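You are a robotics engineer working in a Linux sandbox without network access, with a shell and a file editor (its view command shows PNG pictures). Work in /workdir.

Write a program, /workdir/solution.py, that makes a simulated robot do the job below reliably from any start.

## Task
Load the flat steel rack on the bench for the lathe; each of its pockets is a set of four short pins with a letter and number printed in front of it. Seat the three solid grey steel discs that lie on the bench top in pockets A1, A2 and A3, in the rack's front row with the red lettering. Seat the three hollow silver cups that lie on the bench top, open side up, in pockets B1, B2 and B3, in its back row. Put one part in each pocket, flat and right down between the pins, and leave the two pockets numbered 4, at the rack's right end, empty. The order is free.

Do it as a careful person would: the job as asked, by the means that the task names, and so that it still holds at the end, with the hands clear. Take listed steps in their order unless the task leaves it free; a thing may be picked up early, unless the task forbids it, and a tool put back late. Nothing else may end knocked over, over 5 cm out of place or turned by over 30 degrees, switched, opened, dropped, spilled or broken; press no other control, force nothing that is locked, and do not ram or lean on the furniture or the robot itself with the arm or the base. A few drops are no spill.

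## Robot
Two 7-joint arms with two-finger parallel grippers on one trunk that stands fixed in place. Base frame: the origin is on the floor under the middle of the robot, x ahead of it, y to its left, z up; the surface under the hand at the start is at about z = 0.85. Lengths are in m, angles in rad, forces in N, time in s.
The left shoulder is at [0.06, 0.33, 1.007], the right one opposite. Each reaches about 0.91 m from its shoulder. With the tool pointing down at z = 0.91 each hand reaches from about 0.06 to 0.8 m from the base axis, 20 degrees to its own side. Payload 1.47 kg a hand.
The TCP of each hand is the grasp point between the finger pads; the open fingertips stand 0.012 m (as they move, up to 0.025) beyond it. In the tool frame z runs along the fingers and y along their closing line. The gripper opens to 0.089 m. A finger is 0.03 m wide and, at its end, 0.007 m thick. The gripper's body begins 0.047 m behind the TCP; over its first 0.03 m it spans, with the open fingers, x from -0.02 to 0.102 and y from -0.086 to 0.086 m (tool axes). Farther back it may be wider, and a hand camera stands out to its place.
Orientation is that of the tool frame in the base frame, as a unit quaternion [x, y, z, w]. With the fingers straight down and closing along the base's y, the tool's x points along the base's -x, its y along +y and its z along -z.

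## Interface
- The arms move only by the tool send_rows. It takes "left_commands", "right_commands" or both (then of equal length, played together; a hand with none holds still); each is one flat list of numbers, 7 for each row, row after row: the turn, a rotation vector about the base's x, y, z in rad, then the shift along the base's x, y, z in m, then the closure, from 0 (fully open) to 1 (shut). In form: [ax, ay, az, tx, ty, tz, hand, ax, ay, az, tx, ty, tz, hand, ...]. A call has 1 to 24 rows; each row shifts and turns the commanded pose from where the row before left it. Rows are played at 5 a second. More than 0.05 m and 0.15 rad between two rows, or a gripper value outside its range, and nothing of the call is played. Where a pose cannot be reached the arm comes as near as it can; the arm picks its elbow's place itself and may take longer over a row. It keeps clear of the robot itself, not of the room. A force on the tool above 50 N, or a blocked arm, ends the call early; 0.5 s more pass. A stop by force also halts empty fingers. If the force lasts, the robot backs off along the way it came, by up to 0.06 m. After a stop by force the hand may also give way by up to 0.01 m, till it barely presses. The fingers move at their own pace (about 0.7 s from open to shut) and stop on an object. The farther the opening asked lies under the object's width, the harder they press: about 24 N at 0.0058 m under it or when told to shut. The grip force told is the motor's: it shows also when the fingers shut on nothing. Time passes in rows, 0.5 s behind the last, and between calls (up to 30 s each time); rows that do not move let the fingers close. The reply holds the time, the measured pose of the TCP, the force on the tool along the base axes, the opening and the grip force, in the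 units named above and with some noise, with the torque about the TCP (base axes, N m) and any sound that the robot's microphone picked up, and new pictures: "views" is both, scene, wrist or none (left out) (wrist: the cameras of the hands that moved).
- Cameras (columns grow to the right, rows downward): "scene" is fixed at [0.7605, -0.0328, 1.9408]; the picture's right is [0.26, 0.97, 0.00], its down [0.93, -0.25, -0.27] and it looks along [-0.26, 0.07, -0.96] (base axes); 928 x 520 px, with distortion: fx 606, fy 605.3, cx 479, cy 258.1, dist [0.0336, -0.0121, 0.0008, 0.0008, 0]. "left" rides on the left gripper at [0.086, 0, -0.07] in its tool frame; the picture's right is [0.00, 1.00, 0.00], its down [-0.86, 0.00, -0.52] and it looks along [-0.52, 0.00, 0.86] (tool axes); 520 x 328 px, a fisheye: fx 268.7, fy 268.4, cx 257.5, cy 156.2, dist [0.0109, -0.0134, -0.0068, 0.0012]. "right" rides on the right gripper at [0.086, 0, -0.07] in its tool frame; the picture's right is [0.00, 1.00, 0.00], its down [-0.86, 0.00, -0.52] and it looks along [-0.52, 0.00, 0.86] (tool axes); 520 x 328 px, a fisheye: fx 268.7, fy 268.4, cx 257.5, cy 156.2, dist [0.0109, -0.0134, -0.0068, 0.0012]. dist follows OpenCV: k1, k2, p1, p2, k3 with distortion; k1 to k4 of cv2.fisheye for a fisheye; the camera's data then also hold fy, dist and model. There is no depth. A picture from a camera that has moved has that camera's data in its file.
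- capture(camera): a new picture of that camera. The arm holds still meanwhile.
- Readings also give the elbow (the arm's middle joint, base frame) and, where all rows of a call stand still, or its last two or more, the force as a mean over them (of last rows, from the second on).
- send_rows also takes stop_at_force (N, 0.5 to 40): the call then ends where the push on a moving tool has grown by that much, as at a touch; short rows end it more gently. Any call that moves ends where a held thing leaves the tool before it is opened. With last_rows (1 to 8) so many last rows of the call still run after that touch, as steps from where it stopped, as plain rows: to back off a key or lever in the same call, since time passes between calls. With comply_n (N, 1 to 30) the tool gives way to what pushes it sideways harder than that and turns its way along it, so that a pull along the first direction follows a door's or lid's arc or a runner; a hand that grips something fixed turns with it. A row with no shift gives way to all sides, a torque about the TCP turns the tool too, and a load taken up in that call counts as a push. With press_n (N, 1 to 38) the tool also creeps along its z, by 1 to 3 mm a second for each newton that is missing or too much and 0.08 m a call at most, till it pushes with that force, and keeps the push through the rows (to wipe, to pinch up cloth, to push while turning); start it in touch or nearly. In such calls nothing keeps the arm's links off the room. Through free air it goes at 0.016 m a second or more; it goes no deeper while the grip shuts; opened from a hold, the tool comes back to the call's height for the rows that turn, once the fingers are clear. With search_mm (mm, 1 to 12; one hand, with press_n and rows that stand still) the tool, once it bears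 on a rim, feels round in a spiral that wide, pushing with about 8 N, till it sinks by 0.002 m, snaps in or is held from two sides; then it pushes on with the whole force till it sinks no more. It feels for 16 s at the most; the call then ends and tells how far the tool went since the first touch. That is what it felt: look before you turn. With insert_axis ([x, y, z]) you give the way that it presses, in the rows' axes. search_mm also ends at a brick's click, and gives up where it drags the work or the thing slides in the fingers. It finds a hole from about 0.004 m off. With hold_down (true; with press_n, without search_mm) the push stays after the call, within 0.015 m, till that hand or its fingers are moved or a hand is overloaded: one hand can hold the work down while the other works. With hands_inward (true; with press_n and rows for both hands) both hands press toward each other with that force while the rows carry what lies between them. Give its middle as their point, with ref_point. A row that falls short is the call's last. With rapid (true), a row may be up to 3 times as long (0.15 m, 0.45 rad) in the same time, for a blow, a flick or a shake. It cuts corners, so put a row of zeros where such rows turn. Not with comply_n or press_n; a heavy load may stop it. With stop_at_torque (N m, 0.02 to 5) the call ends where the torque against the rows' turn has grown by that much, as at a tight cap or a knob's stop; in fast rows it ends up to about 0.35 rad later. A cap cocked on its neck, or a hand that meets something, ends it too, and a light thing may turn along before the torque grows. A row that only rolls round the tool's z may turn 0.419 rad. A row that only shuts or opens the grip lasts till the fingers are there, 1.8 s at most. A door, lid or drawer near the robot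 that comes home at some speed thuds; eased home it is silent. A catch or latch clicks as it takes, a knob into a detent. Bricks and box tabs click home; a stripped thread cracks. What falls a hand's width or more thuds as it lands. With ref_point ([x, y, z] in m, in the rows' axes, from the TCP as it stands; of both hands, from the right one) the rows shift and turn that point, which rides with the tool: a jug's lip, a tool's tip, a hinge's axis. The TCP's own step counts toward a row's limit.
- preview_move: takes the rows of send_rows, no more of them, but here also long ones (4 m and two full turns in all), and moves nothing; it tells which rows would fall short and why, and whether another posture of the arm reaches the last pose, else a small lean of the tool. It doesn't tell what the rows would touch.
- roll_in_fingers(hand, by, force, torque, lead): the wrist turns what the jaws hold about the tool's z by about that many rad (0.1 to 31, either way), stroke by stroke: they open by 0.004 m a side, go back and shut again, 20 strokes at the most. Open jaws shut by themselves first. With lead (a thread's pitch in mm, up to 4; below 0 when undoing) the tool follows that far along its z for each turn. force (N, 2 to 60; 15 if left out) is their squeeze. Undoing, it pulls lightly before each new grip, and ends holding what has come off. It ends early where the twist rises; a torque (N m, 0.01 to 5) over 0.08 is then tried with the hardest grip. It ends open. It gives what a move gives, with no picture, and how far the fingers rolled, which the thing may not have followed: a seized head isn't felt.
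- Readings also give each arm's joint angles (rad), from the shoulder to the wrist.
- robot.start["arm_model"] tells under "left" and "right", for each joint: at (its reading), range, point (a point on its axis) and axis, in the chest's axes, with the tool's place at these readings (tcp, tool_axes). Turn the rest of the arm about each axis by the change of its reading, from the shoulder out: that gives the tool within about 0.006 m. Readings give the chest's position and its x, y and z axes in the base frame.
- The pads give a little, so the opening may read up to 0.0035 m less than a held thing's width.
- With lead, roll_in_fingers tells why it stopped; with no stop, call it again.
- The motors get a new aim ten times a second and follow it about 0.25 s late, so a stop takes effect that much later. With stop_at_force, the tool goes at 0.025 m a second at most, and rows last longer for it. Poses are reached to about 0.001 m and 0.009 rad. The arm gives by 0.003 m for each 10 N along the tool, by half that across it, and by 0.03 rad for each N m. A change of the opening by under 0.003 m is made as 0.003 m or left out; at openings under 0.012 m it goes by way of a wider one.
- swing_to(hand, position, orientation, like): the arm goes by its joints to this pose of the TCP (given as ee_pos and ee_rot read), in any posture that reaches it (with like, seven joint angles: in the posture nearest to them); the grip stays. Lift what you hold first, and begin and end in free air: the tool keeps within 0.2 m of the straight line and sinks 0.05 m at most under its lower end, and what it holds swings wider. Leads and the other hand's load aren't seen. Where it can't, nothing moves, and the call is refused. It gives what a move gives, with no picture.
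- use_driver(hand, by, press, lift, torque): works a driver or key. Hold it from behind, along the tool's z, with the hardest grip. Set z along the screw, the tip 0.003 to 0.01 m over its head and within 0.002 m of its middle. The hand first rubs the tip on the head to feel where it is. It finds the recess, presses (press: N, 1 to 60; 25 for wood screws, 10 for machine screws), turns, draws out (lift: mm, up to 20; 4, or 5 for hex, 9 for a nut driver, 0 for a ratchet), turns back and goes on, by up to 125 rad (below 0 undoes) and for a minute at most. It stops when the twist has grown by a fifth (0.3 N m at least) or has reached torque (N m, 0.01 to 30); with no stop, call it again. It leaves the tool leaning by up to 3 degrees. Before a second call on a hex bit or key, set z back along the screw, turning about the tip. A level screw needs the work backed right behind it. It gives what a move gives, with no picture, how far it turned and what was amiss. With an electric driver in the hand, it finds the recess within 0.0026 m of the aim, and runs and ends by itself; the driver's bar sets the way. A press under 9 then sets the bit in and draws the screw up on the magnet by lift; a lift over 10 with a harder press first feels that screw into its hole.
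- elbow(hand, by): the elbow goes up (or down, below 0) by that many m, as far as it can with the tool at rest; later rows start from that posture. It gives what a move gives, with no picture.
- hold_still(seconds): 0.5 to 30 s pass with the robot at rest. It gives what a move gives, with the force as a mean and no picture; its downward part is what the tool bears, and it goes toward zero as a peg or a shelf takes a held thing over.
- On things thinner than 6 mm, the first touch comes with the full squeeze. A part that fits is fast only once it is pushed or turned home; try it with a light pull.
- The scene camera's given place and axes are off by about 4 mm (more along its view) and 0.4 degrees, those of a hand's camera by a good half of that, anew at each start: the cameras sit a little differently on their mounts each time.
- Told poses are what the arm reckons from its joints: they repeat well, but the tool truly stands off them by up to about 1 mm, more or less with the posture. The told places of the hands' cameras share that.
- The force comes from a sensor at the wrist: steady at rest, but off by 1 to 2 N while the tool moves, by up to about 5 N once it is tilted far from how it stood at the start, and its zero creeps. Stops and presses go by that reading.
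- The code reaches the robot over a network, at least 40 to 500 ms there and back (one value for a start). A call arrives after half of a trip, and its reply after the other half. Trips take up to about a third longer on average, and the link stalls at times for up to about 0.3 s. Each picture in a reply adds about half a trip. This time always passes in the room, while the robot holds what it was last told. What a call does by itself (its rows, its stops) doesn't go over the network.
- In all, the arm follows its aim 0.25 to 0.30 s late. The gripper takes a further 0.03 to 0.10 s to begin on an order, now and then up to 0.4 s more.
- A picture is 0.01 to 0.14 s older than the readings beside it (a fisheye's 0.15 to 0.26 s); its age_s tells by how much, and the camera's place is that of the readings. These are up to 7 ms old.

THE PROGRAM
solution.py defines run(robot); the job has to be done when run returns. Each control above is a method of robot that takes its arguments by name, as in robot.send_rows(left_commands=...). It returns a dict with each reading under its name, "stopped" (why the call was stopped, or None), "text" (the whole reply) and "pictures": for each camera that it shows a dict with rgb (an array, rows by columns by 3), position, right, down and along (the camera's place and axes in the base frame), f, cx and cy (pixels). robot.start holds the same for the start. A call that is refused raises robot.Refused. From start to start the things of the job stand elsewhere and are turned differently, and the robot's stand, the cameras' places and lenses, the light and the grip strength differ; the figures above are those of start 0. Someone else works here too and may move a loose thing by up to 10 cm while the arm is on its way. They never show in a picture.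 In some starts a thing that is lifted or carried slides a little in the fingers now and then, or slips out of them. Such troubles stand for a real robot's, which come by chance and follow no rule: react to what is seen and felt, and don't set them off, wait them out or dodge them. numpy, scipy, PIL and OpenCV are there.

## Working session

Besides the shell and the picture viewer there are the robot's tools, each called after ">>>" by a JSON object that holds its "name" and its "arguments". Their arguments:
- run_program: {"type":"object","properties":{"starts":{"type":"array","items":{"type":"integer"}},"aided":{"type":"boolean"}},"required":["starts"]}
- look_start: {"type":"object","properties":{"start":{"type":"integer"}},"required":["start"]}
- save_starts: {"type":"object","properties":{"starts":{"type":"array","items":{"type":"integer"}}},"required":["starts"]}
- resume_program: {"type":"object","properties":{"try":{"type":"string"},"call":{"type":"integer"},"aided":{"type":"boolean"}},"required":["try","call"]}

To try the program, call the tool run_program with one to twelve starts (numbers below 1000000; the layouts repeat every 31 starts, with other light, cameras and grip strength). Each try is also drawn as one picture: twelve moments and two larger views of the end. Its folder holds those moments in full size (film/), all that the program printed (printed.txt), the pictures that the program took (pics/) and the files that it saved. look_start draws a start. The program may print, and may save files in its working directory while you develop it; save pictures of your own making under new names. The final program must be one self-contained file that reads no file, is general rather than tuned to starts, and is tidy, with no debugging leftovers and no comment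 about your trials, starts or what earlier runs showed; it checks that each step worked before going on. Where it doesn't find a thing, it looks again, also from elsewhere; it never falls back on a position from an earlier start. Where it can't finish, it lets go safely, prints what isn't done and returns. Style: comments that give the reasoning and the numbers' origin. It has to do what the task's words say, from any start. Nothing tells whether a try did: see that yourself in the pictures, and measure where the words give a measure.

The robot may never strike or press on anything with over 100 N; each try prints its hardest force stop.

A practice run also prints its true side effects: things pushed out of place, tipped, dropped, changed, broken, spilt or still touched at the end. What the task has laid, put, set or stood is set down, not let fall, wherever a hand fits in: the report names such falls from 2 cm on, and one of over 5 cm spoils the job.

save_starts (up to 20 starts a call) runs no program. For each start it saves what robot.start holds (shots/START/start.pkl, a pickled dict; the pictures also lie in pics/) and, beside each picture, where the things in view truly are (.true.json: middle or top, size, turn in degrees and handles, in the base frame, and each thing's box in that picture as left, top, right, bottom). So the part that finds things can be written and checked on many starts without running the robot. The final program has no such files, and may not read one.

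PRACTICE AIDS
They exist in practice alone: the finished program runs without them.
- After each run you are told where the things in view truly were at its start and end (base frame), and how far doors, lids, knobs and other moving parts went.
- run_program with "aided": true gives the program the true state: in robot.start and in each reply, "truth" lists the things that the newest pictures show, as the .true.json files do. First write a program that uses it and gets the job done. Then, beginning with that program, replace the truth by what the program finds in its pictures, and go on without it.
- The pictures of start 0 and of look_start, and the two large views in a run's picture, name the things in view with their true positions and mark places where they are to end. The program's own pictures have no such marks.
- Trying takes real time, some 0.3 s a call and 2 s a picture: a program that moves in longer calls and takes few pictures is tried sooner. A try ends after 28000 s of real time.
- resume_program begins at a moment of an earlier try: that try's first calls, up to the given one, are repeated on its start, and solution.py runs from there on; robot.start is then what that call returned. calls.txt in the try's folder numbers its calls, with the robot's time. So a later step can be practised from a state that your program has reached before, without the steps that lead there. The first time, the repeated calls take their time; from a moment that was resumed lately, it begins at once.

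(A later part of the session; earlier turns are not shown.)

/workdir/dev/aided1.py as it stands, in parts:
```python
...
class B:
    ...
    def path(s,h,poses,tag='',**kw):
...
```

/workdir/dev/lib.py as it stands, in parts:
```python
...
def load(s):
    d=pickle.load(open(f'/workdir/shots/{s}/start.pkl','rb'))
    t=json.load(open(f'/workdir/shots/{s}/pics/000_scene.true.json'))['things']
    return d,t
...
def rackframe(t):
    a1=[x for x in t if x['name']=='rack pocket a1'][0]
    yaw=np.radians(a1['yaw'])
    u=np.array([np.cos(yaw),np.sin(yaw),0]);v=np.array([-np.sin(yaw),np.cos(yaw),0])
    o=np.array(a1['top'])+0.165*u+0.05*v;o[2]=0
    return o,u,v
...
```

```bash
cd /workdir && export OMP_NUM_THREADS=1 OPENBLAS_NUM_THREADS=1 && python - <<'EOF'
import sys; sys.path.insert(0,'dev')
from lib import *
d,t=load(0)
print({k:(v if k not in('pictures','text') else '...') for k,v in d.items()})
print(np.ptp([load(s)[0]['chest position'] for s in range(40)],axis=0), np.ptp([load(s)[0]['chest axes'] for s in range(40)],axis=0))
print({k:v for k,v in d['pictures']['left'].items() if k!='rgb'})
for s in range(31):
    d,t=load(s);o,u,v=rackframe(t);print(s,o[:2].round(3),np.round(d['left_ee_pos'],2),np.round(d['right_ee_pos'],2),np.round(d['left_joint angles'],1),np.round(d['right_joint angles'],1))
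EOF
tail -30 runs/004_start5/printed.txt | cut -c1-330; ls runs/004_start5
```

```text
{'stopped': None, 'text': '...', 'clock': 0.0, 'left_ee_pos': [0.4048, 0.5337, 1.0516], 'left_ee_rot': [-0.002, 1.0, -0.001, 0.0], 'left_force': [0.0, 0.0, 0.0], 'left_torque': [0.0, 0.0, 0.0], 'left_grip_width': 0.0888, 'left_gripper_force': 0.1, 'left_joint angles': [-0.873, -0.281, 0.295, 2.073, 0.084, 1.339, 2.536], 'left_elbow': [0.051, 0.2951, 1.302], 'right_ee_pos': [0.3382, -0.1976, 1.1533], 'right_ee_rot': [0.001, 1.0, 0.0, 0.0], 'right_force': [0.0, 0.0, 0.0], 'right_torque': [0.0, 0.0, 0.0], 'right_grip_width': 0.0888, 'right_gripper_force': 0.0, 'right_joint angles': [1.136, -0.604, -0.433, 1.977, -0.243, 1.717, -2.405], 'right_elbow': [0.0261, -0.4549, 1.2748], 'chest position': [0.0002, 0.0002, 1.0071], 'chest axes': [[1.0, -0.0002, 0.0], [0.0002, 1.0, 0.0], [0.0, 0.0, 1.0]], 'pictures': '...', 'arm_model': {'left': {'at': [-0.87319, -0.28082, 0.29426, 2.07415, 0.08412, 1.33797, 2.53649], 'range': [[-3.05433, 3.05433], [-2.02458, 2.05949], [-3.05433, 3.05433], [-0.05236, 3.15905], [-3.05433, 3.05433], [-1.65806, 3.10669], [-3.05433, 3.05433]], 'point': [[0.06, 0.33, 0.0], [0.06, 0.33, 0.0], [0.0078, 0.2678, 0.2815], [0.0505, 0.295, 0.2954], [0.3421, 0.4906, 0.2915], [0.3421, 0.4906, 0.2915], [0.4045, 0.5339, 0.1944]], 'axis': [[0.0, 0.0, -1.0], [-0.7664, 0.6424, 0.0], [0.1781, 0.2125, -0.9608], [-0.5545, 0.8283, 0.0804], [-0.798, -0.5566, 0.231], [-0.5723, 0.82, -0.0013], [-0.0005, 0.0013, 1.0]], 'slides': [False, False, False, False, False, False, False], 'tcp': [0.4046, 0.5338, 0.0446], 'tool_axes': [[-1.0, -0.0042, -0.0005], [-0.0042, 1.0, -0.0013], [0.0005, -0.0013, -1.0]]}, 'right': {'at': [1.13569, -0.60388, -0.43354, 1.97763, -0.24278, 1.71828, -2.40541], 'range':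 [[-3.05433, 3.05433], [-2.02458, 2.05949], [-3.05433, 3.05433], [-0.05236, 3.15905], [-3.05433, 3.05433], [-1.65806, 3.10669], [-3.05433, 3.05433]], 'point': [[0.06, -0.33, 0.0], [0.06, -0.33, 0.0], [-0.0101, -0.4809, 0.2412], [0.0264, -0.4546, 0.2682], [0.282, -0.2487, 0.3931], [0.282, -0.2487, 0.3931], [0.3384, -0.1976, 0.2962]], 'axis': [[0.0, 0.0, 1.0], [-0.9068, 0.4215, 0.0], [-0.2393, -0.5149, 0.8232], [-0.6773, 0.696, 0.2385], [0.7336, 0.6633, 0.1475], [-0.6707, 0.7417, 0.0006], [0.0, 0.0009, -1.0]], 'slides': [False, False, False, False, False, False, False], 'tcp': [0.3383, -0.1975, 0.1464], 'tool_axes': [[-1.0, 0.001, 0.0], [0.001, 1.0, 0.0009], [0.0, 0.0009, -1.0]]}}}
[0.0005 0.0005 0.0004] [[0.     0.0004 0.    ]
 [0.0004 0.     0.    ]
 [0.     0.     0.    ]]
{'position': array([0.3189, 0.5335, 1.1222]), 'right': array([-4.8e-03,  1.0e+00, -2.0e-04]), 'down': array([0.8557, 0.0042, 0.5175]), 'along': array([ 0.5175,  0.0023, -0.8557]), 'f': 268.7, 'cx': 257.5, 'cy': 156.2, 'fy': 268.4, 'dist': array([ 0.0109, -0.0134, -0.0068,  0.0012]), 'model': 'fisheye', 'age_s': 0.216}
0 [ 0.665 -0.2  ] [0.4  0.53 1.05] [ 0.34 -0.2   1.15] [-0.9 -0.3  0.3  2.1  0.1  1.3  2.5] [ 1.1 -0.6 -0.4  2.  -0.2  1.7 -2.4]
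1 [ 0.715 -0.1  ] [0.36 0.14 1.17] [ 0.34 -0.2   1.18] [ 0.7 -0.3 -0.1  1.8 -0.   1.7 -2.5] [ 1.2 -0.6 -0.4  1.9 -0.2  1.8 -2.4]
2 [ 0.665 -0.25 ] [0.32 0.04 1.15] [ 0.34 -0.31  1.16] [ 0.7 -0.3  0.2  1.8  0.   1.6 -2.3] [ 1.2 -0.9 -0.6  2.  -0.5  1.9 -2.5]
3 [ 0.665 -0.1  ] [0.36 0.16 1.13] [ 0.37 -0.14  1.18] [ 1.2 -0.5 -0.5  2.  -0.2  1.6 -2.4] [ 1.  -0.3 -0.3  1.7 -0.1  1.7 -2.5]
4 [ 0.665 -0.15 ] [0.38 0.08 1.12] [ 0.4  -0.23  1.09] [ 0.7 -0.2 -0.   1.8 -0.   1.5 -2.5] [ 1.4 -0.6 -0.8  2.1 -0.4  1.6 -2.4]
5 [ 0.715 -0.1  ] [0.37 0.13 1.16] [ 0.35 -0.17  1.12] [ 1.1 -0.4 -0.4  1.8 -0.1  1.7 -2.4] [ 1.2 -0.6 -0.5  2.  -0.2  1.6 -2.4]
6 [ 0.506 -0.647] [ 0.39 -0.02  1.1 ] [ 0.34 -0.49  1.14] [ 0.7  0.   0.1  1.6 -0.   1.5 -2.3] [-1.  -0.5  0.3  2.   0.2  1.6  2.4]
7 [ 0.665 -0.1  ] [0.37 0.13 1.18] [ 0.37 -0.14  1.14] [ 0.9 -0.3 -0.3  1.7 -0.1  1.7 -2.5] [ 1.  -0.4 -0.3  1.9 -0.1  1.6 -2.5]
8 [ 0.615 -0.2  ] [0.39 0.07 1.12] [ 0.42 -0.37  1.08] [ 0.6 -0.2  0.   1.8  0.   1.5 -2.5] [-1.  -0.6  0.7  2.1  0.3  1.5  2.7]
9 [ 0.715 -0.2  ] [0.38 0.08 1.1 ] [ 0.33 -0.21  1.17] [ 0.8 -0.2 -0.1  1.9 -0.   1.5 -2.5] [ 1.2 -0.6 -0.4  1.9 -0.3  1.8 -2.4]
10 [ 0.665 -0.15 ] [0.37 0.12 1.14] [ 0.33 -0.21  1.15] [ 0.9 -0.3 -0.2  1.8 -0.1  1.6 -2.5] [ 1.1 -0.6 -0.4  2.  -0.3  1.7 -2.4]
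11 [ 0.715 -0.1  ] [0.37 0.12 1.11] [ 0.37 -0.13  1.08] [ 0.9 -0.3 -0.2  2.  -0.1  1.5 -2.5] [ 1.  -0.4 -0.3  2.1 -0.1  1.4 -2.4]
12 [ 0.665 -0.15 ] [0.39 0.56 1.08] [ 0.39 -0.26  1.1 ] [-0.8 -0.3  0.1  2.   0.   1.4  2.5] [ 1.3 -0.7 -0.7  2.1 -0.4  1.7 -2.4]
13 [ 0.715 -0.1  ] [0.36 0.15 1.14] [ 0.39 -0.24  1.1 ] [ 0.8 -0.4 -0.2  1.9 -0.1  1.6 -2.5] [ 1.3 -0.7 -0.7  2.1 -0.4  1.6 -2.4]
14 [ 0.665 -0.1  ] [0.37 0.13 1.13] [ 0.42 -0.2   1.08] [ 1.2 -0.4 -0.5  1.9 -0.2  1.6 -2.4] [ 1.4 -0.5 -0.8  2.  -0.4  1.5 -2.4]
15 [ 0.665 -0.2  ] [0.38 0.09 1.14] [ 0.36 -0.29  1.09] [ 0.7 -0.2 -0.1  1.8 -0.   1.6 -2.5] [ 1.3 -0.9 -0.7  2.2 -0.5  1.7 -2.4]
16 [ 0.665 -0.15 ] [0.38 0.08 1.15] [ 0.43 -0.27  1.12] [ 0.7 -0.2 -0.   1.7 -0.   1.6 -2.5] [ 1.6 -0.8 -0.9  1.9 -0.6  1.8 -2.4]
17 [ 0.665 -0.05 ] [0.33 0.21 1.14] [ 0.36 -0.16  1.15] [ 1.1 -0.7 -0.4  2.1 -0.3  1.7 -2.4] [ 1.2 -0.5 -0.5  1.9 -0.2  1.7 -2.4]
18 [ 0.615 -0.2  ] [0.38 0.09 1.16] [ 0.38 -0.26  1.11] [ 0.7 -0.2 -0.   1.7 -0.   1.6 -2.5] [ 1.3 -0.7 -0.7  2.1 -0.5  1.7 -2.4]
19 [ 0.665 -0.15 ] [0.38 0.08 1.11] [ 0.42 -0.28  1.14] [ 0.8 -0.2 -0.1  1.9 -0.   1.5 -2.4] [ 1.5 -0.7 -0.8  1.9 -0.5  1.8 -2.4]
20 [ 0.715 -0.15 ] [0.37 0.12 1.13] [ 0.33 -0.21  1.17] [ 0.7 -0.3 -0.1  1.9 -0.   1.6 -2.5] [ 1.2 -0.6 -0.5  1.9 -0.3  1.8 -2.4]
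21 [ 0.715 -0.25 ] [0.32 0.04 1.17] [ 0.37 -0.28  1.1 ] [ 0.7 -0.2  0.1  1.7  0.   1.7 -2.3] [ 1.3 -0.8 -0.7  2.1 -0.5  1.7 -2.4]
22 [ 0.665 -0.05 ] [0.35 0.19 1.14] [ 0.36 -0.16  1.1 ] [ 1.1 -0.6 -0.4  2.  -0.2  1.7 -2.4] [ 1.  -0.5 -0.4  2.1 -0.2  1.5 -2.4]
23 [ 0.665 -0.15 ] [0.38 0.1  1.17] [ 0.34 -0.19  1.12] [ 0.9 -0.2 -0.2  1.7 -0.   1.7 -2.5] [ 1.2 -0.6 -0.5  2.1 -0.3  1.6 -2.4]
24 [ 0.715 -0.25 ] [0.46 0.03 1.1 ] [ 0.41 -0.4   1.13] [ 0.4  0.1  0.2  1.5 -0.   1.5 -2.5] [-1.1 -0.5  0.6  2.   0.3  1.6  2.6]
25 [ 0.615 -0.2  ] [0.38 0.08 1.09] [ 0.4  -0.24  1.08] [ 0.7 -0.2 -0.   2.  -0.   1.4 -2.5] [ 1.3 -0.7 -0.7  2.1 -0.4  1.6 -2.4]
26 [0.665 0.   ] [0.4  0.24 1.11] [ 0.37 -0.14  1.14] [ 1.5 -0.7 -0.8  2.  -0.5  1.7 -2.4] [ 1.  -0.4 -0.3  1.9 -0.1  1.6 -2.4]
27 [ 0.615 -0.1  ] [0.37 0.13 1.1 ] [ 0.36 -0.15  1.17] [ 0.8 -0.4 -0.2  2.  -0.1  1.5 -2.5] [ 1.  -0.4 -0.3  1.8 -0.1  1.7 -2.5]
28 [ 0.665 -0.2  ] [0.39 0.06 1.18] [ 0.42 -0.26  1.11] [ 0.6 -0.1  0.1  1.6  0.   1.7 -2.5] [ 1.6 -0.8 -0.9  2.  -0.6  1.7 -2.4]
29 [ 0.665 -0.15 ] [0.37 0.12 1.14] [ 0.35 -0.18  1.16] [ 0.9 -0.3 -0.3  1.9 -0.1  1.6 -2.5] [ 1.1 -0.5 -0.4  1.9 -0.2  1.7 -2.4]
30 [ 0.715 -0.15 ] [0.37 0.13 1.17] [ 0.35 -0.17  1.11] [ 1.1 -0.3 -0.4  1.8 -0.1  1.7 -2.4] [ 1.2 -0.6 -0.5  2.1 -0.3  1.6 -2.4]
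{'name': 'steel billet', 'centre': [0.665, -0.045, 0.876], 'size': [0.06, 0.06, 0.028], 'yaw': 24.0, 'tilt': 0, 'foot_top_z': [0.862, 0.89]}
jaws right t 162.6 to [ 0.661  -0.0459  0.8913] err [0.0001 0.     0.0003] [0.002 0.002 0.   ] None [0.051, 0.593, 0.531, 1.623, -0.66, 0.768, 0.894] [-0.2, -0.9, -0.3] 0.0752 0.1
up right t 164.1 to [ 0.6613 -0.0463  0.93  ] err [-0.0004 -0.0002 -0.0002] [ 0.001 -0.002  0.006] None [0.035, 0.545, 0.559, 1.592, -0.606, 0.838, 0.834] [-0.5, -0.4, -0.3] 0.0752 0.0
{'name': 'steel billet', 'centre': [0.665, -0.045, 0.876], 'size': [0.06, 0.06, 0.028], 'yaw': 24.0, 'tilt': 0, 'foot_top_z': [0.862, 0.89]}
up right t 165.6 to [ 0.6313 -0.0463  0.98  ] err [0.     0.0003 0.0001] [-0.003  0.    -0.005] None [0.009, 0.407, 0.6, 1.642, -0.522, 0.913, 0.813] [-0.2, -0.8, -0.2] 0.0752 0.2
== steel billet [ 0.407 -0.176  0.864] a3 [ 0.665 -0.155  0.862] right 0.2850371849234833 0.503931889734562
sweep right t 167.9 to [ 0.387 -0.176  0.99 ] err [-0.0005 -0.0005 -0.0012] [-0.003  0.002  0.004] None [0.033, -0.693, 0.447, 2.634, 0.183, 0.836, 0.325] [0.1, -0.6, -0.1] 0.0784 0.1
{'name': 'steel billet', 'centre': [0.407, -0.176, 0.864], 'size': [0.06, 0.06, 0.028], 'yaw': -116.0, 'tilt': 0, 'foot_top_z': [0.85, 0.878]}
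hover right t 169.3 to [ 0.403 -0.176  0.92 ] err [-0.0004  0.0008  0.0013] [-0.003  0.004 -0.005] None [-0.016, -0.524, 0.527, 2.726, 0.164, 0.576, 0.374] [-0.1, -0.6, 0.1] 0.0784 0.0
{'name': 'steel billet', 'centre': [0.407, -0.176, 0.864], 'size': [0.06, 0.06, 0.028], 'yaw': -116.0, 'tilt': 0, 'foot_top_z': [0.85, 0.878]}
hover right t 170.5 to [ 0.403 -0.176  0.92 ] err [ 0.0006 -0.0003  0.0002] [ 0.001 -0.006  0.004] None [-0.009, -0.525, 0.518, 2.738, 0.168, 0.553, 0.358] [-0.2, -0.9, -0.1] 0.0784 0.1
down right t 173.0 to [ 0.403 -0.176  0.879] err [ 0.0001 -0.0005 -0.0007] [0.006 0.008 0.003] None [-0.047, -0.41, 0.572, 2.789, 0.141, 0.401, 0.396] [-0.3, -0.7, -0.1] 0.0784 0.1
{'name': 'steel billet', 'centre': [0.407, -0.176, 0.864], 'size': [0.06, 0.06, 0.028], 'yaw': -116.0, 'tilt': 0, 'foot_top_z': [0.85, 0.878]}
jaws right t 175.3 to [ 0.4031 -0.1765  0.8783] err [ 0.     -0.0002 -0.0002] [-0.002 -0.002 -0.   ] None [-0.049, -0.41, 0.574, 2.791, 0.14, 0.401, 0.396] [-0.1, -0.2, -0.1] 0.06 28.1
{'name': 'steel billet', 'centre': [0.407, -0.176, 0.864], 'size': [0.06, 0.06, 0.028], 'yaw': -116.0, 'tilt': 0, 'foot_top_z': [0.85, 0.878]}
lift right t 177.0 to [ 0.4031 -0.1767  0.9201] err [0.     0.0001 0.0001] [ 0.001  0.    -0.006] None [-0.01, -0.524, 0.518, 2.735, 0.162, 0.564, 0.372] [0.0, -0.9, -5.9] 0.06 27.3
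{'name': 'steel billet', 'centre': [0.407, -0.176, 0.906], 'size': [0.06, 0.06, 0.028], 'yaw': -116.0, 'tilt': 1, 'foot_top_z': [0.892, 0.92]}
carry right t 181.0 to [ 0.661 -0.155  0.921] err [-0.0005  0.0013  0.0003] [ 0.002 -0.004  0.   ] None [-0.197, 0.405, 0.569, 1.826, -0.511, 0.682, 0.651] [0.1, -0.6, -6.2] 0.06 27.9
{'name': 'steel billet', 'centre': [0.664, -0.153, 0.907], 'size': [0.06, 0.06, 0.028], 'yaw': -116.0, 'tilt': 1, 'foot_top_z': [0.893, 0.922]}
fix right t 182.1 to [ 0.6615 -0.1557  0.9213] err [-0.0001 -0.0012  0.0001] [-0.004  0.006  0.001] None [-0.201, 0.41, 0.569, 1.813, -0.504, 0.7, 0.639] [-0.1, -1.0, -6.2] 0.06 28.0
{'name': 'steel billet', 'centre': [0.665, -0.155, 0.907], 'size': [0.06, 0.06, 0.028], 'yaw': -116.0, 'tilt': 0, 'foot_top_z': [0.893, 0.922]}
seat right t 185.1 to [ 0.6615 -0.1557  0.895 ] err [-0.0001  0.0003  0.001 ] [ 0.002 -0.002  0.002] None [-0.18, 0.442, 0.538, 1.847, -0.55, 0.63, 0.677] [0.2, -0.5, -5.9] 0.0596 27.5
seat2 right t 188.0 to [ 0.6615 -0.1557  0.885 ] err [0.0001 0.0001 0.0053] [ 0.004 -0.002  0.001] stopped in row 12 (right hand): the force on the tool changed by as much as was asked; the commanded pose now lies on the row's line, as far along as the tool got [-0.175, 0.45, 0.531, 1.848, -0.557, 0.618, 0.684] [0.7, -0.5, -4.2]
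      ["stopped in row 12 (right hand): the force on the tool changed by as much as was asked; the commanded pose now lies on the row's line, as far along as the tool got"]
{'name': 'steel billet', 'centre': [0.665, -0.154, 0.876], 'size': [0.06, 0.06, 0.028], 'yaw': -116.0, 'tilt': 0, 'foot_top_z': [0.862, 0.89]}
jaws right t 190.2 to [ 0.6616 -0.1556  0.8903] err [-0.0002 -0.0001 -0.0009] [-0.002 -0.     0.002] None [-0.173, 0.454, 0.529, 1.848, -0.559, 0.618, 0.686] [-0.2, -0.8, -0.4] 0.0756 0.1
up right t 191.7 to [ 0.6615 -0.1557  0.93  ] err [-0.0004 -0.0002  0.    ] [-0.005 -0.008 -0.007] None [-0.187, 0.391, 0.557, 1.815, -0.497, 0.7, 0.644] [-0.1, -0.8, -0.1] 0.0756 0.0
{'name': 'steel billet', 'centre': [0.666, -0.154, 0.876], 'size': [0.06, 0.06, 0.028], 'yaw': -116.0, 'tilt': 0, 'foot_top_z': [0.862, 0.89]}
up right t 193.2 to [ 0.6315 -0.1557  0.98  ] err [-0.0004  0.0006 -0.0001] [-0.001  0.002  0.004] None [-0.243, 0.236, 0.618, 1.866, -0.358, 0.78, 0.553] [0.0, -0.6, -0.3] 0.0756 0.0
sweep right t 198.5 to [ 0.1456 -0.6383  1.1   ] err [ 0.      0.0001 -0.0006] [ 0.    -0.003 -0.004] None [-1.086, -0.536, -0.155, 2.149, -0.077, 1.524, 0.087] [-0.1, -0.2, -0.1] 0.0756 0.1
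calls.txt
film
film.png
log.pkl
pics
printed.txt
solution.py
```

```bash
cd /workdir && cat > dev/core.py <<'EOF'
"""Load the lathe rack: steel discs into pockets A1-A3, silver cups into B1-B3.

The scene camera finds the rack and the parts roughly. A hand camera then finds
each part exactly and, once it is held over its pocket, measures it against the
pins in one and the same picture, so that the camera's mounting error cancels.
The part is lowered until the plate is felt, and is looked at again afterwards.

Once the rack is found, everything is reckoned in the rack's frame: the origin in
the middle of the plate's top, x to the right along the rows, y from row A to row
B, z up. A pose is (x, y, z, tilt about x, tilt about y, turn about z).
"""
from dataclasses import dataclass, field

import cv2
import numpy as np
from scipy.optimize import linear_sum_assignment
from scipy.spatial.transform import Rotation

RIGHT, AHEAD, UP = np.eye(3)

# The rack and the parts, as measured (m). The plate lies on a bench 0.85 m high.
PLATE_THICKNESS = 0.012
PLATE_IN_BASE = 0.850 + PLATE_THICKNESS
BENCH = -PLATE_THICKNESS
PLATE_HALF = np.array([0.228, 0.104])
POCKETS = {f"{row}{i + 1}": np.array([-0.165 + 0.11 * i, y, 0.0])
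           for row, y in (("A", -0.05), ("B", 0.05)) for i in range(4)}
# Hexagonal pins on a pocket's diagonals, a flat towards it: 2 mm of play all round.
PIN_OFFSET, PIN_RADIUS, PIN_HEIGHT = 0.038, 0.006, 0.017
RADIUS, CHAMFER = 0.030, 0.001
HEIGHT = {"disc": 0.028, "cup": 0.027}
BORE_RADIUS, CUP_FLOOR = 0.025, 0.007
# The back row comes first, so that nothing has to be carried over a filled pocket.
WANTED = {"cup": ("B1", "B2", "B3"), "disc": ("A1", "A2", "A3")}
HEAVY = 4.6  # N, halfway between the weights of a cup (3.0) and a disc (6.2)

# Pointing straight down, a hand cannot reach the back row. Leaning by this much (rad)
# it can, and its camera, on the far side, then looks almost straight down.
LEAN = 0.35
# From the arm model: the TCP lies 0.247 m along the tool from the wrist's axis and
# 0.076 m beside it, and the wrist gets at most 0.649 m from the shoulder.
WRIST_BACK, WRIST_ASIDE = 0.247, 0.076
STRETCH_MIN, STRETCH_MAX = 0.20, 0.642
AJAR = 0.14  # closure for a gap of 76 mm: 8 mm free on each side of a part
# The TCP from a part's middle: the fingertips then end 4 mm above the part's foot,
# and halfway between the front and back pins.
GRIP = np.array([0.0, -0.005, 0.015])
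HOVER = 0.042  # above the grip, which leaves the fingertips 18 mm over the part
HEADROOM = 0.014  # under a carried part; no more, so that a slip does no harm
LOOKOUT = 0.13  # height of the TCP for travelling empty and for overviews
CAMERA_AHEAD = 0.055  # of the TCP, at the usual lean
LANE = -0.15  # parts are carried along this line, just clear of the plate's front
TOUCH = 6.0  # N; well above the 1 to 2 N that the sensor is off by while moving

# Outline scores run from about 0 on plain surfaces to about 0.6 on the real thing.
SEEN = 0.36
RACK_SEEN = 0.35  # share of the pins' edges that have to be found


class Setback(Exception):
    """A step did not work; the job goes on from what is seen next."""


# --------------------------------------------------------------------- geometry

def level(angle):
    """Horizontal unit vectors at these angles from the x axis."""
    angle = np.asarray(angle, float)
    return np.stack([np.cos(angle), np.sin(angle), np.zeros_like(angle)], -1)


def turn(vector):
    return Rotation.from_rotvec(vector).as_matrix()


def turn_between(axes, goal):
    return Rotation.from_matrix(goal @ axes.T).as_rotvec()


def wrap(angle):
    return (angle + np.pi) % (2 * np.pi) - np.pi


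def size(vector):
    return np.linalg.norm(vector, axis=-1)


def pose_at(point, axis=UP):
    """The pose of a round part with this middle and axis."""
    about = np.cross(UP, axis)
    return np.r_[point, about[:2] * np.arctan2(size(about), axis[2]) / max(size(about), 1e-9), 0.0]


def axes_of(pose):
    return turn([pose[3], pose[4], 0.0]) @ turn(pose[5] * UP)


def to_world(pose, points):
    return points @ axes_of(pose).T + pose[:3]


def to_local(pose, points):
    return (points - pose[:3]) @ axes_of(pose)


def grid(*ranges):
    """All combinations of the values -half ... half, for each (half, step) given."""
    lines = [np.arange(-round(half / step), round(half / step) + 1) * step for half, step in ranges]
    return np.stack(np.meshgrid(*lines, indexing="ij"), -1).reshape(-1, len(lines))


def tool(heading=0.0, lean=LEAN):
    """Tool axes: camera ahead, fingers down and leaning ahead, all turned left by heading."""
    return turn(heading * UP) @ turn(lean * RIGHT) @ np.column_stack([AHEAD, RIGHT, -UP])


def heading_of(vector):
    return np.arctan2(-vector[0], vector[1])


def off_plate(point):
    """Horizontal distance from the plate's edge, below 0 over the plate."""
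    return (np.abs(point[..., :2]) - PLATE_HALF).max(-1)


PIN_ANGLES = np.tile(np.radians([45, 135, 225, 315]), len(POCKETS))
PINS = np.repeat(list(POCKETS.values()), 4, axis=0) + PIN_OFFSET * level(PIN_ANGLES)
ROUND = level(np.arange(60) * np.pi / 30)


@dataclass(eq=False)
class Part:
    kind: str
    pose: np.ndarray
    failed: list = field(default_factory=list)  # headings from which a grip did not work

    @property
    def foot(self):
        return to_world(self.pose, -HEIGHT[self.kind] / 2 * UP)

    @property
    def tilt(self):
        return size(self.pose[3:5])

    @property
    def top(self):
        return self.foot[2] + HEIGHT[self.kind] + RADIUS * np.sin(self.tilt)

    def sits_in(self, pocket):
        """A part caught on a pin tilts by 0.28 rad or more, with its foot 8 mm or more up."""
        offset = self.foot - POCKETS[pocket]
        return size(offset[:2]) < 0.006 and offset[2] < 0.005 and self.tilt < 0.12

    @property
    def done(self):
        return any(self.sits_in(pocket) for pocket in WANTED[self.kind])


# --------------------------------------------------------------------- pictures

def sample(image, pixels):
    return cv2.remap(image, pixels.astype(np.float32), None, cv2.INTER_LINEAR,
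                     borderMode=cv2.BORDER_REPLICATE)


class View:
    """A picture, its gradients and its camera."""

    def __init__(self, picture):
        self.lens = picture
        self.origin = np.array(picture["position"], float)
        self.axes = Rotation.from_matrix([picture[k] for k in ("right", "down", "along")]).as_matrix()
        self.rgb = np.asarray(picture["rgb"], np.float32)
        smooth = cv2.GaussianBlur(self.rgb, (0, 0), 0.7)
        self.gx, self.gy = cv2.Sobel(smooth, -1, 1, 0) / 8, cv2.Sobel(smooth, -1, 0, 1) / 8
        # Edges are judged against the picture's own noise, whatever the light.
        self.grain = float(np.median(np.sqrt((self.gx ** 2 + self.gy ** 2).sum(-1)))) + 0.05

    def refer_to(self, frame):
        """Reckon the camera's place in the given frame from now on."""
        self.origin, self.axes = to_local(frame, self.origin), self.axes @ axes_of(frame)
        return self

    def project(self, points):
        """OpenCV's lens models, cut off outside the field of view where they fold back."""
        k = self.lens["dist"]
        x, y, z = np.moveaxis((points - self.origin) @ self.axes.T, -1, 0)
        if self.lens["model"] == "fisheye":
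            r = np.hypot(x, y) + 1e-12
            angle = np.minimum(np.arctan2(r, z), 1.35)
            s = angle * angle
            gain = angle * (1 + s * (k[0] + s * (k[1] + s * (k[2] + s * k[3])))) / r
            u, v = gain * x, gain * y
        else:
            x, y = np.clip(np.array([x, y]) / np.maximum(z, 1e-3), -1.5, 1.5)
            s = x * x + y * y
            gain = 1 + s * (k[0] + s * (k[1] + s * k[4]))
            u = gain * x + 2 * k[2] * x * y + k[3] * (s + 2 * x * x)
            v = gain * y + 2 * k[3] * x * y + k[2] * (s + 2 * y * y)
        return np.stack([self.lens["f"] * u + self.lens["cx"], self.lens["fy"] * v + self.lens["cy"]], -1)

    def shows(self, pixels, margin=2):
        return ((pixels > margin) & (pixels < np.array(self.rgb.shape[1::-1]) - 1 - margin)).all(-1)

    def trace(self, pose, outline):
        """The pixels of an outline at this pose, and its normals in the picture."""
        points = to_world(pose, outline[0])
        pixels = self.project(points)
        step = self.project(points + 1e-4 * outline[1] @ axes_of(pose).T) - pixels
        step /= size(step)[:, None] + 1e-12
        return pixels, np.stack([-step[:, 1], step[:, 0]], -1).astype(np.float32)

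    def slopes(self, pixels, normals):
        """Squared colour gradient across and along an outline."""
        gx, gy = sample(self.gx, pixels), sample(self.gy, pixels)
        nx, ny = normals[..., :1], normals[..., 1:]
        return ((gx * nx + gy * ny) ** 2).sum(-1), ((gy * nx - gx * ny) ** 2).sum(-1)

    def match(self, pixels, normals):
        """Near 1 where a clear edge runs along the outline, of whatever colour or sign:
        bare metal may mirror anything."""
        across, along = self.slopes(pixels, normals)
        return (across - along) / (across + along + (4 * self.grain) ** 2) * self.shows(pixels)


class Plan:
    """A picture's edges laid onto a square of a level plane, where circles are round."""

    def __init__(self, view, middle, half, cell):
        self.cell = cell
        line = grid((half, cell))[:, 0]
        self.points = middle + line[None, :, None] * RIGHT + line[:, None, None] * AHEAD
        pixels = view.project(self.points)
        gx, gy = sample(view.gx, pixels), sample(view.gy, pixels)
        dx, dy = np.gradient(pixels, axis=1), np.gradient(pixels, axis=0)
        scale = np.sqrt(np.abs(dx[..., :1] * dy[..., 1:] - dx[..., 1:] * dy[..., :1])) + 1e-9
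        ex, ey = ((gx * d[..., :1] + gy * d[..., 1:]) / scale for d in (dx, dy))
        xx, yy, xy = (ex * ex).sum(-1), (ey * ey).sum(-1), (ex * ey).sum(-1)
        norm = view.shows(pixels) / (xx + yy + (2.5 * view.grain) ** 2)
        # Directions are kept as doubled angles, which drops the edges' sign.
        self.cos, self.sin = np.float32((xx - yy) * norm), np.float32(2 * xy * norm)

    def rings(self, radius, width):
        """For each cell, how well the edges at that radius run round it (up to 1)."""
        x, y = np.meshgrid(*[grid((radius + 3 * width, self.cell))[:, 0]] * 2)
        band = np.exp(-0.5 * ((np.hypot(x, y) - radius) / width) ** 2)
        angle = 2 * np.arctan2(y, x)
        return sum(cv2.filter2D(part, -1, np.float32(band * wave / band.sum()), borderType=cv2.BORDER_CONSTANT)
                   for part, wave in ((self.cos, np.cos(angle)), (self.sin, np.sin(angle))))

    def peaks(self, score, least, most):
        """The best places, at least a part's radius apart."""
        found = []
        while score.max() > least and len(found) < most:
            row, column = np.unravel_index(score.argmax(), score.shape)
            found.append(self.points[row, column])
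            score = np.where(size(self.points - found[-1]) < RADIUS, -1, score)
        return found


# A shape gives the edges that show from an eye, as points and directions in its own frame.

def rack_shape(eye):
    """Of each pin: the foot of the faces towards the eye, the top of the others, and
    the two upright edges between them."""
    angles = PIN_ANGLES[:, None] + np.arange(6) * np.pi / 3
    normals, ways = level(angles), level(angles + np.pi / 2)
    middles = PINS[:, None] + PIN_RADIUS * normals
    facing = ((eye - middles) * normals).sum(-1) > 0
    rims = middles + np.where(facing, 0, PIN_HEIGHT)[..., None] * UP
    from_aside = size((eye - PINS)[:, :2]) > 0.25 * eye[2]
    corners = (middles + PIN_RADIUS * np.tan(np.pi / 6) * ways)[
        (facing != np.roll(facing, -1, axis=1)) & from_aside[:, None]]
    points = [(rims + s * PIN_RADIUS * ways).reshape(-1, 3) for s in (-0.25, 0.25)]
    points += [corners + s * PIN_HEIGHT * UP for s in (0.3, 0.7)]
    return (np.concatenate(points),
            np.concatenate([ways.reshape(-1, 3)] * 2 + [np.tile(UP, (len(corners), 1))] * 2))


def arcs(*circles):
    """An outline of level circles, each given as (radius, height, which points show)."""
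    return (np.concatenate([radius * ROUND[shown] + z * UP for radius, z, shown in circles]),
            np.concatenate([np.cross(UP, ROUND[shown]) for _, _, shown in circles]))


def disc_shape(eye):
    """The chamfered top, and the foot on the side that faces the eye."""
    top, facing = HEIGHT["disc"] / 2, ROUND @ eye / RADIUS
    return arcs((RADIUS, top - CHAMFER, slice(None)), (RADIUS - CHAMFER, top, facing > 1),
                (RADIUS, CHAMFER - top, facing > 1.15))


def cup_shape(eye):
    """The rim between its chamfers, the far wall's top and floor, and the near foot."""
    top, facing = HEIGHT["cup"] / 2, ROUND @ eye / RADIUS
    depth = HEIGHT["cup"] - CUP_FLOOR
    floor = BORE_RADIUS * ROUND + (top - depth) * UP
    in_mouth = floor + (eye - floor) * depth / (eye[2] - top + depth)
    return arcs((RADIUS - CHAMFER, top, slice(None)), (BORE_RADIUS + CHAMFER, top, slice(None)),
                (BORE_RADIUS, top - CHAMFER, facing < 0.85), (RADIUS, CHAMFER - top, facing > 1.15),
                (BORE_RADIUS, top - depth, size(in_mouth[:, :2]) < BORE_RADIUS - 0.002))


def bore_shape(eye):
    """The edges that a cup has and a disc has not."""
    points, ways = cup_shape(eye)
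    inner = size(points[:, :2]) < RADIUS - 2 * CHAMFER
    return points[inner], ways[inner]


SHAPES = {"disc": disc_shape, "cup": cup_shape}


def scores(views, shape, pose, shifts=np.zeros((1, 3))):
    """How well the shape lies on the pictures' edges, for each shift of the pose."""
    total = 0.0
    for view in views:
        outline = shape(to_local(pose, view.origin))
        pixels = view.project(to_world(pose, outline[0]) + shifts[:, None])
        total += view.match(pixels, view.trace(pose, outline)[1]).mean(1)
    return total / len(views)


def nearest_edges(view, pixels, normals, reach):
    """Along each normal: how far off the best edge lies (pixels), and how clear it is."""
    steps = np.arange(-reach - 1, reach + 1.01, 0.5)
    across, along = view.slopes(pixels[:, None] + steps[:, None] * normals[:, None], normals[:, None])
    edge = np.sqrt(across)
    inner = edge[:, 1:-1]
    crest = (inner >= edge[:, :-2]) & (inner > edge[:, 2:]) & (across > 2 * along)[:, 1:-1]
    merit = crest * np.sqrt(inner) * np.exp(-0.5 * (steps[1:-1] / reach) ** 2)
    best = merit.argmax(1) + 1
    before, peak, after = (edge[np.arange(len(best)), best + i] for i in (-1, 0, 1))
    found = (merit.max(1) > 0) & view.shows(pixels, reach + 1)
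    gap = steps[best] + 0.25 * (after - before) / np.maximum(2 * peak - before - after, 1e-6)
    return found * gap, found * peak ** 2 / (peak ** 2 + (3 * view.grain) ** 2)


def fit(views, shape, start, spread, reaches):
    """Draw a shape onto the nearest edges, looking for them within each reach (pixels) in turn.

    spread tells how far each value of the pose may well be from the start.
    Returns the pose and the share of the outline that then lies on an edge.
    """
    pose, stiffness = start.copy(), np.asarray(spread, float) ** -2
    for reach in reaches:
        rows = []
        for view in views:
            outline = shape(to_local(pose, view.origin))
            pixels, normals = view.trace(pose, outline)
            moves = [((view.project(to_world(pose + nudge, outline[0])) - pixels) * normals).sum(1) / 1e-5
                     for nudge in 1e-5 * np.eye(6)]
            rows.append(np.column_stack([*nearest_edges(view, pixels, normals, reach), *moves])[view.shows(pixels)])
        rows = np.concatenate(rows)
        gap, weight, slope = rows[:, 0], rows[:, 1], rows[:, 2:]
        step = np.zeros(6)
        for _ in range(5):  # least squares, reweighted to shed the edges of other things
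            trust = 0.25 * weight / (1 + ((gap - slope @ step) / (0.3 * reach)) ** 2) ** 2
            step = np.linalg.solve(slope.T @ (trust[:, None] * slope) + np.diag(stiffness),
                                   slope.T @ (trust * gap) + stiffness * (start - pose))
        pose += step
    return pose, weight[np.abs(gap - slope @ step) < 1].sum() / max(len(rows), 1)


def locate(views, kind, guesses, span, depth, tilt=0.03):
    """The best pose of a part within span (level) and depth (along the line of sight) of
    any guess, and its score. The space is scanned before fitting, as a fit alone
    may settle on the wrong one of a part's many concentric edges."""
    shape, starts = SHAPES[kind], []
    sight = guesses[0][:3] - views[0].origin
    step = size(sight) / 110  # about 2.5 pixels, the width of an edge
    shifts = grid((span, step), (span, step), (depth, 2.5 * step)) @ [RIGHT, AHEAD, sight / size(sight)]
    for guess in guesses:
        merit = scores(views, shape, guess, shifts) - 0.03 * size(shifts) / size([span, depth])
        starts += [(merit[i], guess + np.r_[shifts[i], 0, 0, 0]) for i in np.argsort(-merit)[:3]]
    starts.sort(key=lambda start: -start[0])
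    poses = [fit(views, shape, start, [0.003, 0.003, 0.003, tilt, tilt, 1], [2, 1.5, 1.5])[0]
             for _, start in starts[:3 + len(guesses) // 8]]
    return max(((pose, scores(views, shape, pose)[0]) for pose in poses), key=lambda found: found[1])


def redness(view, rack):
    """How much red print stands in front of the front row's pockets."""
    patch = grid((0.012, 0.002), (0.008, 0.002), (0, 1)) - 0.044 * AHEAD
    points = np.array([POCKETS[f"A{i}"] + patch for i in range(1, 5)])
    colour = sample(view.rgb, view.project(to_world(rack, points)))
    red = (colour[..., 0] - colour[..., 1]) / (colour.mean(-1) + 10)
    return np.median(np.percentile(red, 90, axis=1) - np.percentile(red, 10, axis=1))


def search_rack(view):
    """The rack's pose in the base frame, from its 32 pins and red lettering, or None."""
    cell, reach, margin = 0.002, 375, 125  # 0.75 m round the space ahead, and half a rack
    plan = Plan(view, np.array([0.55, 0, PLATE_IN_BASE + PIN_HEIGHT / 2]), (reach + margin) * cell, cell)
    pins = cv2.GaussianBlur(plan.rings(PIN_RADIUS + 0.001, 0.002), (0, 0), 0.7)
    best, width = (-1.0, None), 2 * reach + 1
    for angle in np.radians(np.arange(0, 180, 1.5)):
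        corners = margin + np.rint(PINS @ turn(angle * UP).T / cell).astype(int)
        total = sum(pins[y:y + width, x:x + width] for x, y, _ in corners)
        row, column = np.unravel_index(total.argmax(), total.shape)
        if total[row, column] > best[0]:
            best = total[row, column], np.r_[plan.points[margin + row, margin + column, :2], PLATE_IN_BASE, 0, 0, angle]
    rack, share = fit([view], rack_shape, best[1], [0.01, 0.01, 0.006, 1e-4, 1e-4, 0.03], [3, 2, 1.5, 1.5])
    # The pins look the same turned half round; the lettering does not.
    rack = max((rack, rack - np.pi * np.eye(6)[5]), key=lambda pose: redness(view, pose))
    return rack if share > RACK_SEEN and redness(view, rack) > 0.1 else None


def fit_rack(view, span):
    """The pose of a rack that stands within span of the view's origin, or None."""
    shifts = grid((span, 0.0015), (span, 0.0015), (span / 4, 0.003))
    start = pose_at(shifts[scores([view], rack_shape, np.zeros(6), shifts).argmax()])
    rack, share = fit([view], rack_shape, start, [0.005, 0.005, 0.004, 0.006, 0.006, 0.015], [4, 3, 2, 1.5, 1.5])
    return rack if share > RACK_SEEN else None


def in_work_space(points):
    """On the rack or on the bench before it. Round things that stand beside or behind
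    the rack belong to the lathe's other equipment and are left alone."""
    x, y = points[..., 0], points[..., 1]
    return (off_plate(points) < RADIUS) | ((y < -0.1) & (y > -0.47) & (np.abs(x) < 0.65))


def parts_in_scene(view):
    """Parts on the bench, likeliest first. This camera is too far off to see a cup's
    bore as such, but a disc's face is even where a cup is full of reflections."""
    plan = Plan(view, np.array([0, -0.15, BENCH + HEIGHT["cup"]]), 0.7, 0.0015)
    score = plan.rings(RADIUS - CHAMFER / 2, 0.001) * in_work_space(plan.points)
    parts = []
    for top in plan.peaks(score, 0.38, 8):
        face = sample(view.rgb, view.project(top + np.arange(0.012, 0.0255, 0.002)[:, None, None] * ROUND)).mean(-1)
        kind = "cup" if face.std() > 0.08 * face.mean() else "disc"
        parts.append(Part(kind, pose_at(top - HEIGHT[kind] / 2 * UP)))
    return parts


def flat_parts(view, spot, half):
    """The parts that a hand camera sees lying flat on the bench or plate round a spot."""
    found = []
    for floor in (BENCH, 0.0):
        plan = Plan(view, np.r_[spot[:2], floor + HEIGHT["cup"]], half + RADIUS, 0.001)
        allowed = in_work_space(plan.points) & ((off_plate(plan.points) > 0) == (floor == BENCH))
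        for top in plan.peaks(plan.rings(RADIUS - CHAMFER / 2, 0.001) * allowed, 0.25, 6):
            guess = pose_at(top - HEIGHT["cup"] / 2 * UP)
            kind = "cup"
            pose, score = locate([view], kind, [guess], 0.004, 0.003)
            if scores([view], bore_shape, pose)[0] < SEEN / 2:
                kind = "disc"
                pose, score = locate([view], kind, [guess], 0.002, 0.003)
            if score > SEEN:
                found.append((score, Part(kind, pose)))
    parts = []
    for _, part in sorted(found, key=lambda item: -item[0]):
        if all(size(part.pose[:3] - other.pose[:3]) > 1.5 * RADIUS for other in parts):
            parts.append(part)
    return parts


def leaning_part(views, kind, spot, half, known):
    """A part that may lean on pins, on the plate's edge or on another part, or None.

    Its top is still nearly round from above, which gives the place; several views
    then give height and tilt. A pin under its edge tilts it by up to 0.5 rad.
    """
    plan = Plan(views[0], np.r_[spot[:2], 0.03], half, 0.001)
    score = plan.rings(RADIUS - 0.002, 0.002) * in_work_space(plan.points)
    for part in known:
        score[size((plan.points - part.pose[:3])[..., :2]) < RADIUS / 2] = 0
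    tilts = [np.zeros(3)] + [tilt * way for tilt in (0.18, 0.3, 0.42, 0.54) for way in ROUND[::5]]
    best = SEEN, None
    for top in plan.peaks(score, 0.1, 3):
        guesses = [np.r_[top - HEIGHT[kind] / 2 * turn(tilt) @ UP, tilt] for tilt in tilts]
        pose, merit = locate(views, kind, guesses, 0.004, 0.018, tilt=0.15)
        if merit > best[0] and all(size(pose[:3] - part.pose[:3]) > HEIGHT[kind] - 0.004 for part in known):
            best = merit, Part(kind, pose)
    return best[1]


# ------------------------------------------------------------------------- arms

class Arm:
    """One arm with its camera, moved in the rack's frame as that camera sees it."""

    def __init__(self, robot, side):
        self.robot, self.side, self.reading = robot, side, robot.start
        self.sign = 1 if side == "left" else -1
        self.shoulder_in_base = np.add(robot.start["chest position"], robot.start["arm_model"][side]["point"][0])
        self.frame = np.array([0, 0, PLATE_IN_BASE, 0, 0, -np.pi / 2])  # until the rack is found
        self.mount = None  # correction of the camera's place, in its own axes
        self.closure, self.parked = 0.0, False

    def read(self, name):
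        return np.asarray(self.reading[f"{self.side}_{name}"], float)

    @property
    def position(self):
        return to_local(self.frame, self.read("ee_pos"))

    @property
    def axes(self):
        return axes_of(self.frame).T @ Rotation.from_quat(self.read("ee_rot")).as_matrix()

    @property
    def shoulder(self):
        return to_local(self.frame, self.shoulder_in_base)

    @property
    def holds_part(self):
        """The opening may read 3.5 mm under a held thing's width."""
        return self.closure == 1 and abs(self.read("grip_width") - 2 * RADIUS + 0.002) < 0.005

    def bearing(self, point):
        return heading_of(point - self.shoulder)

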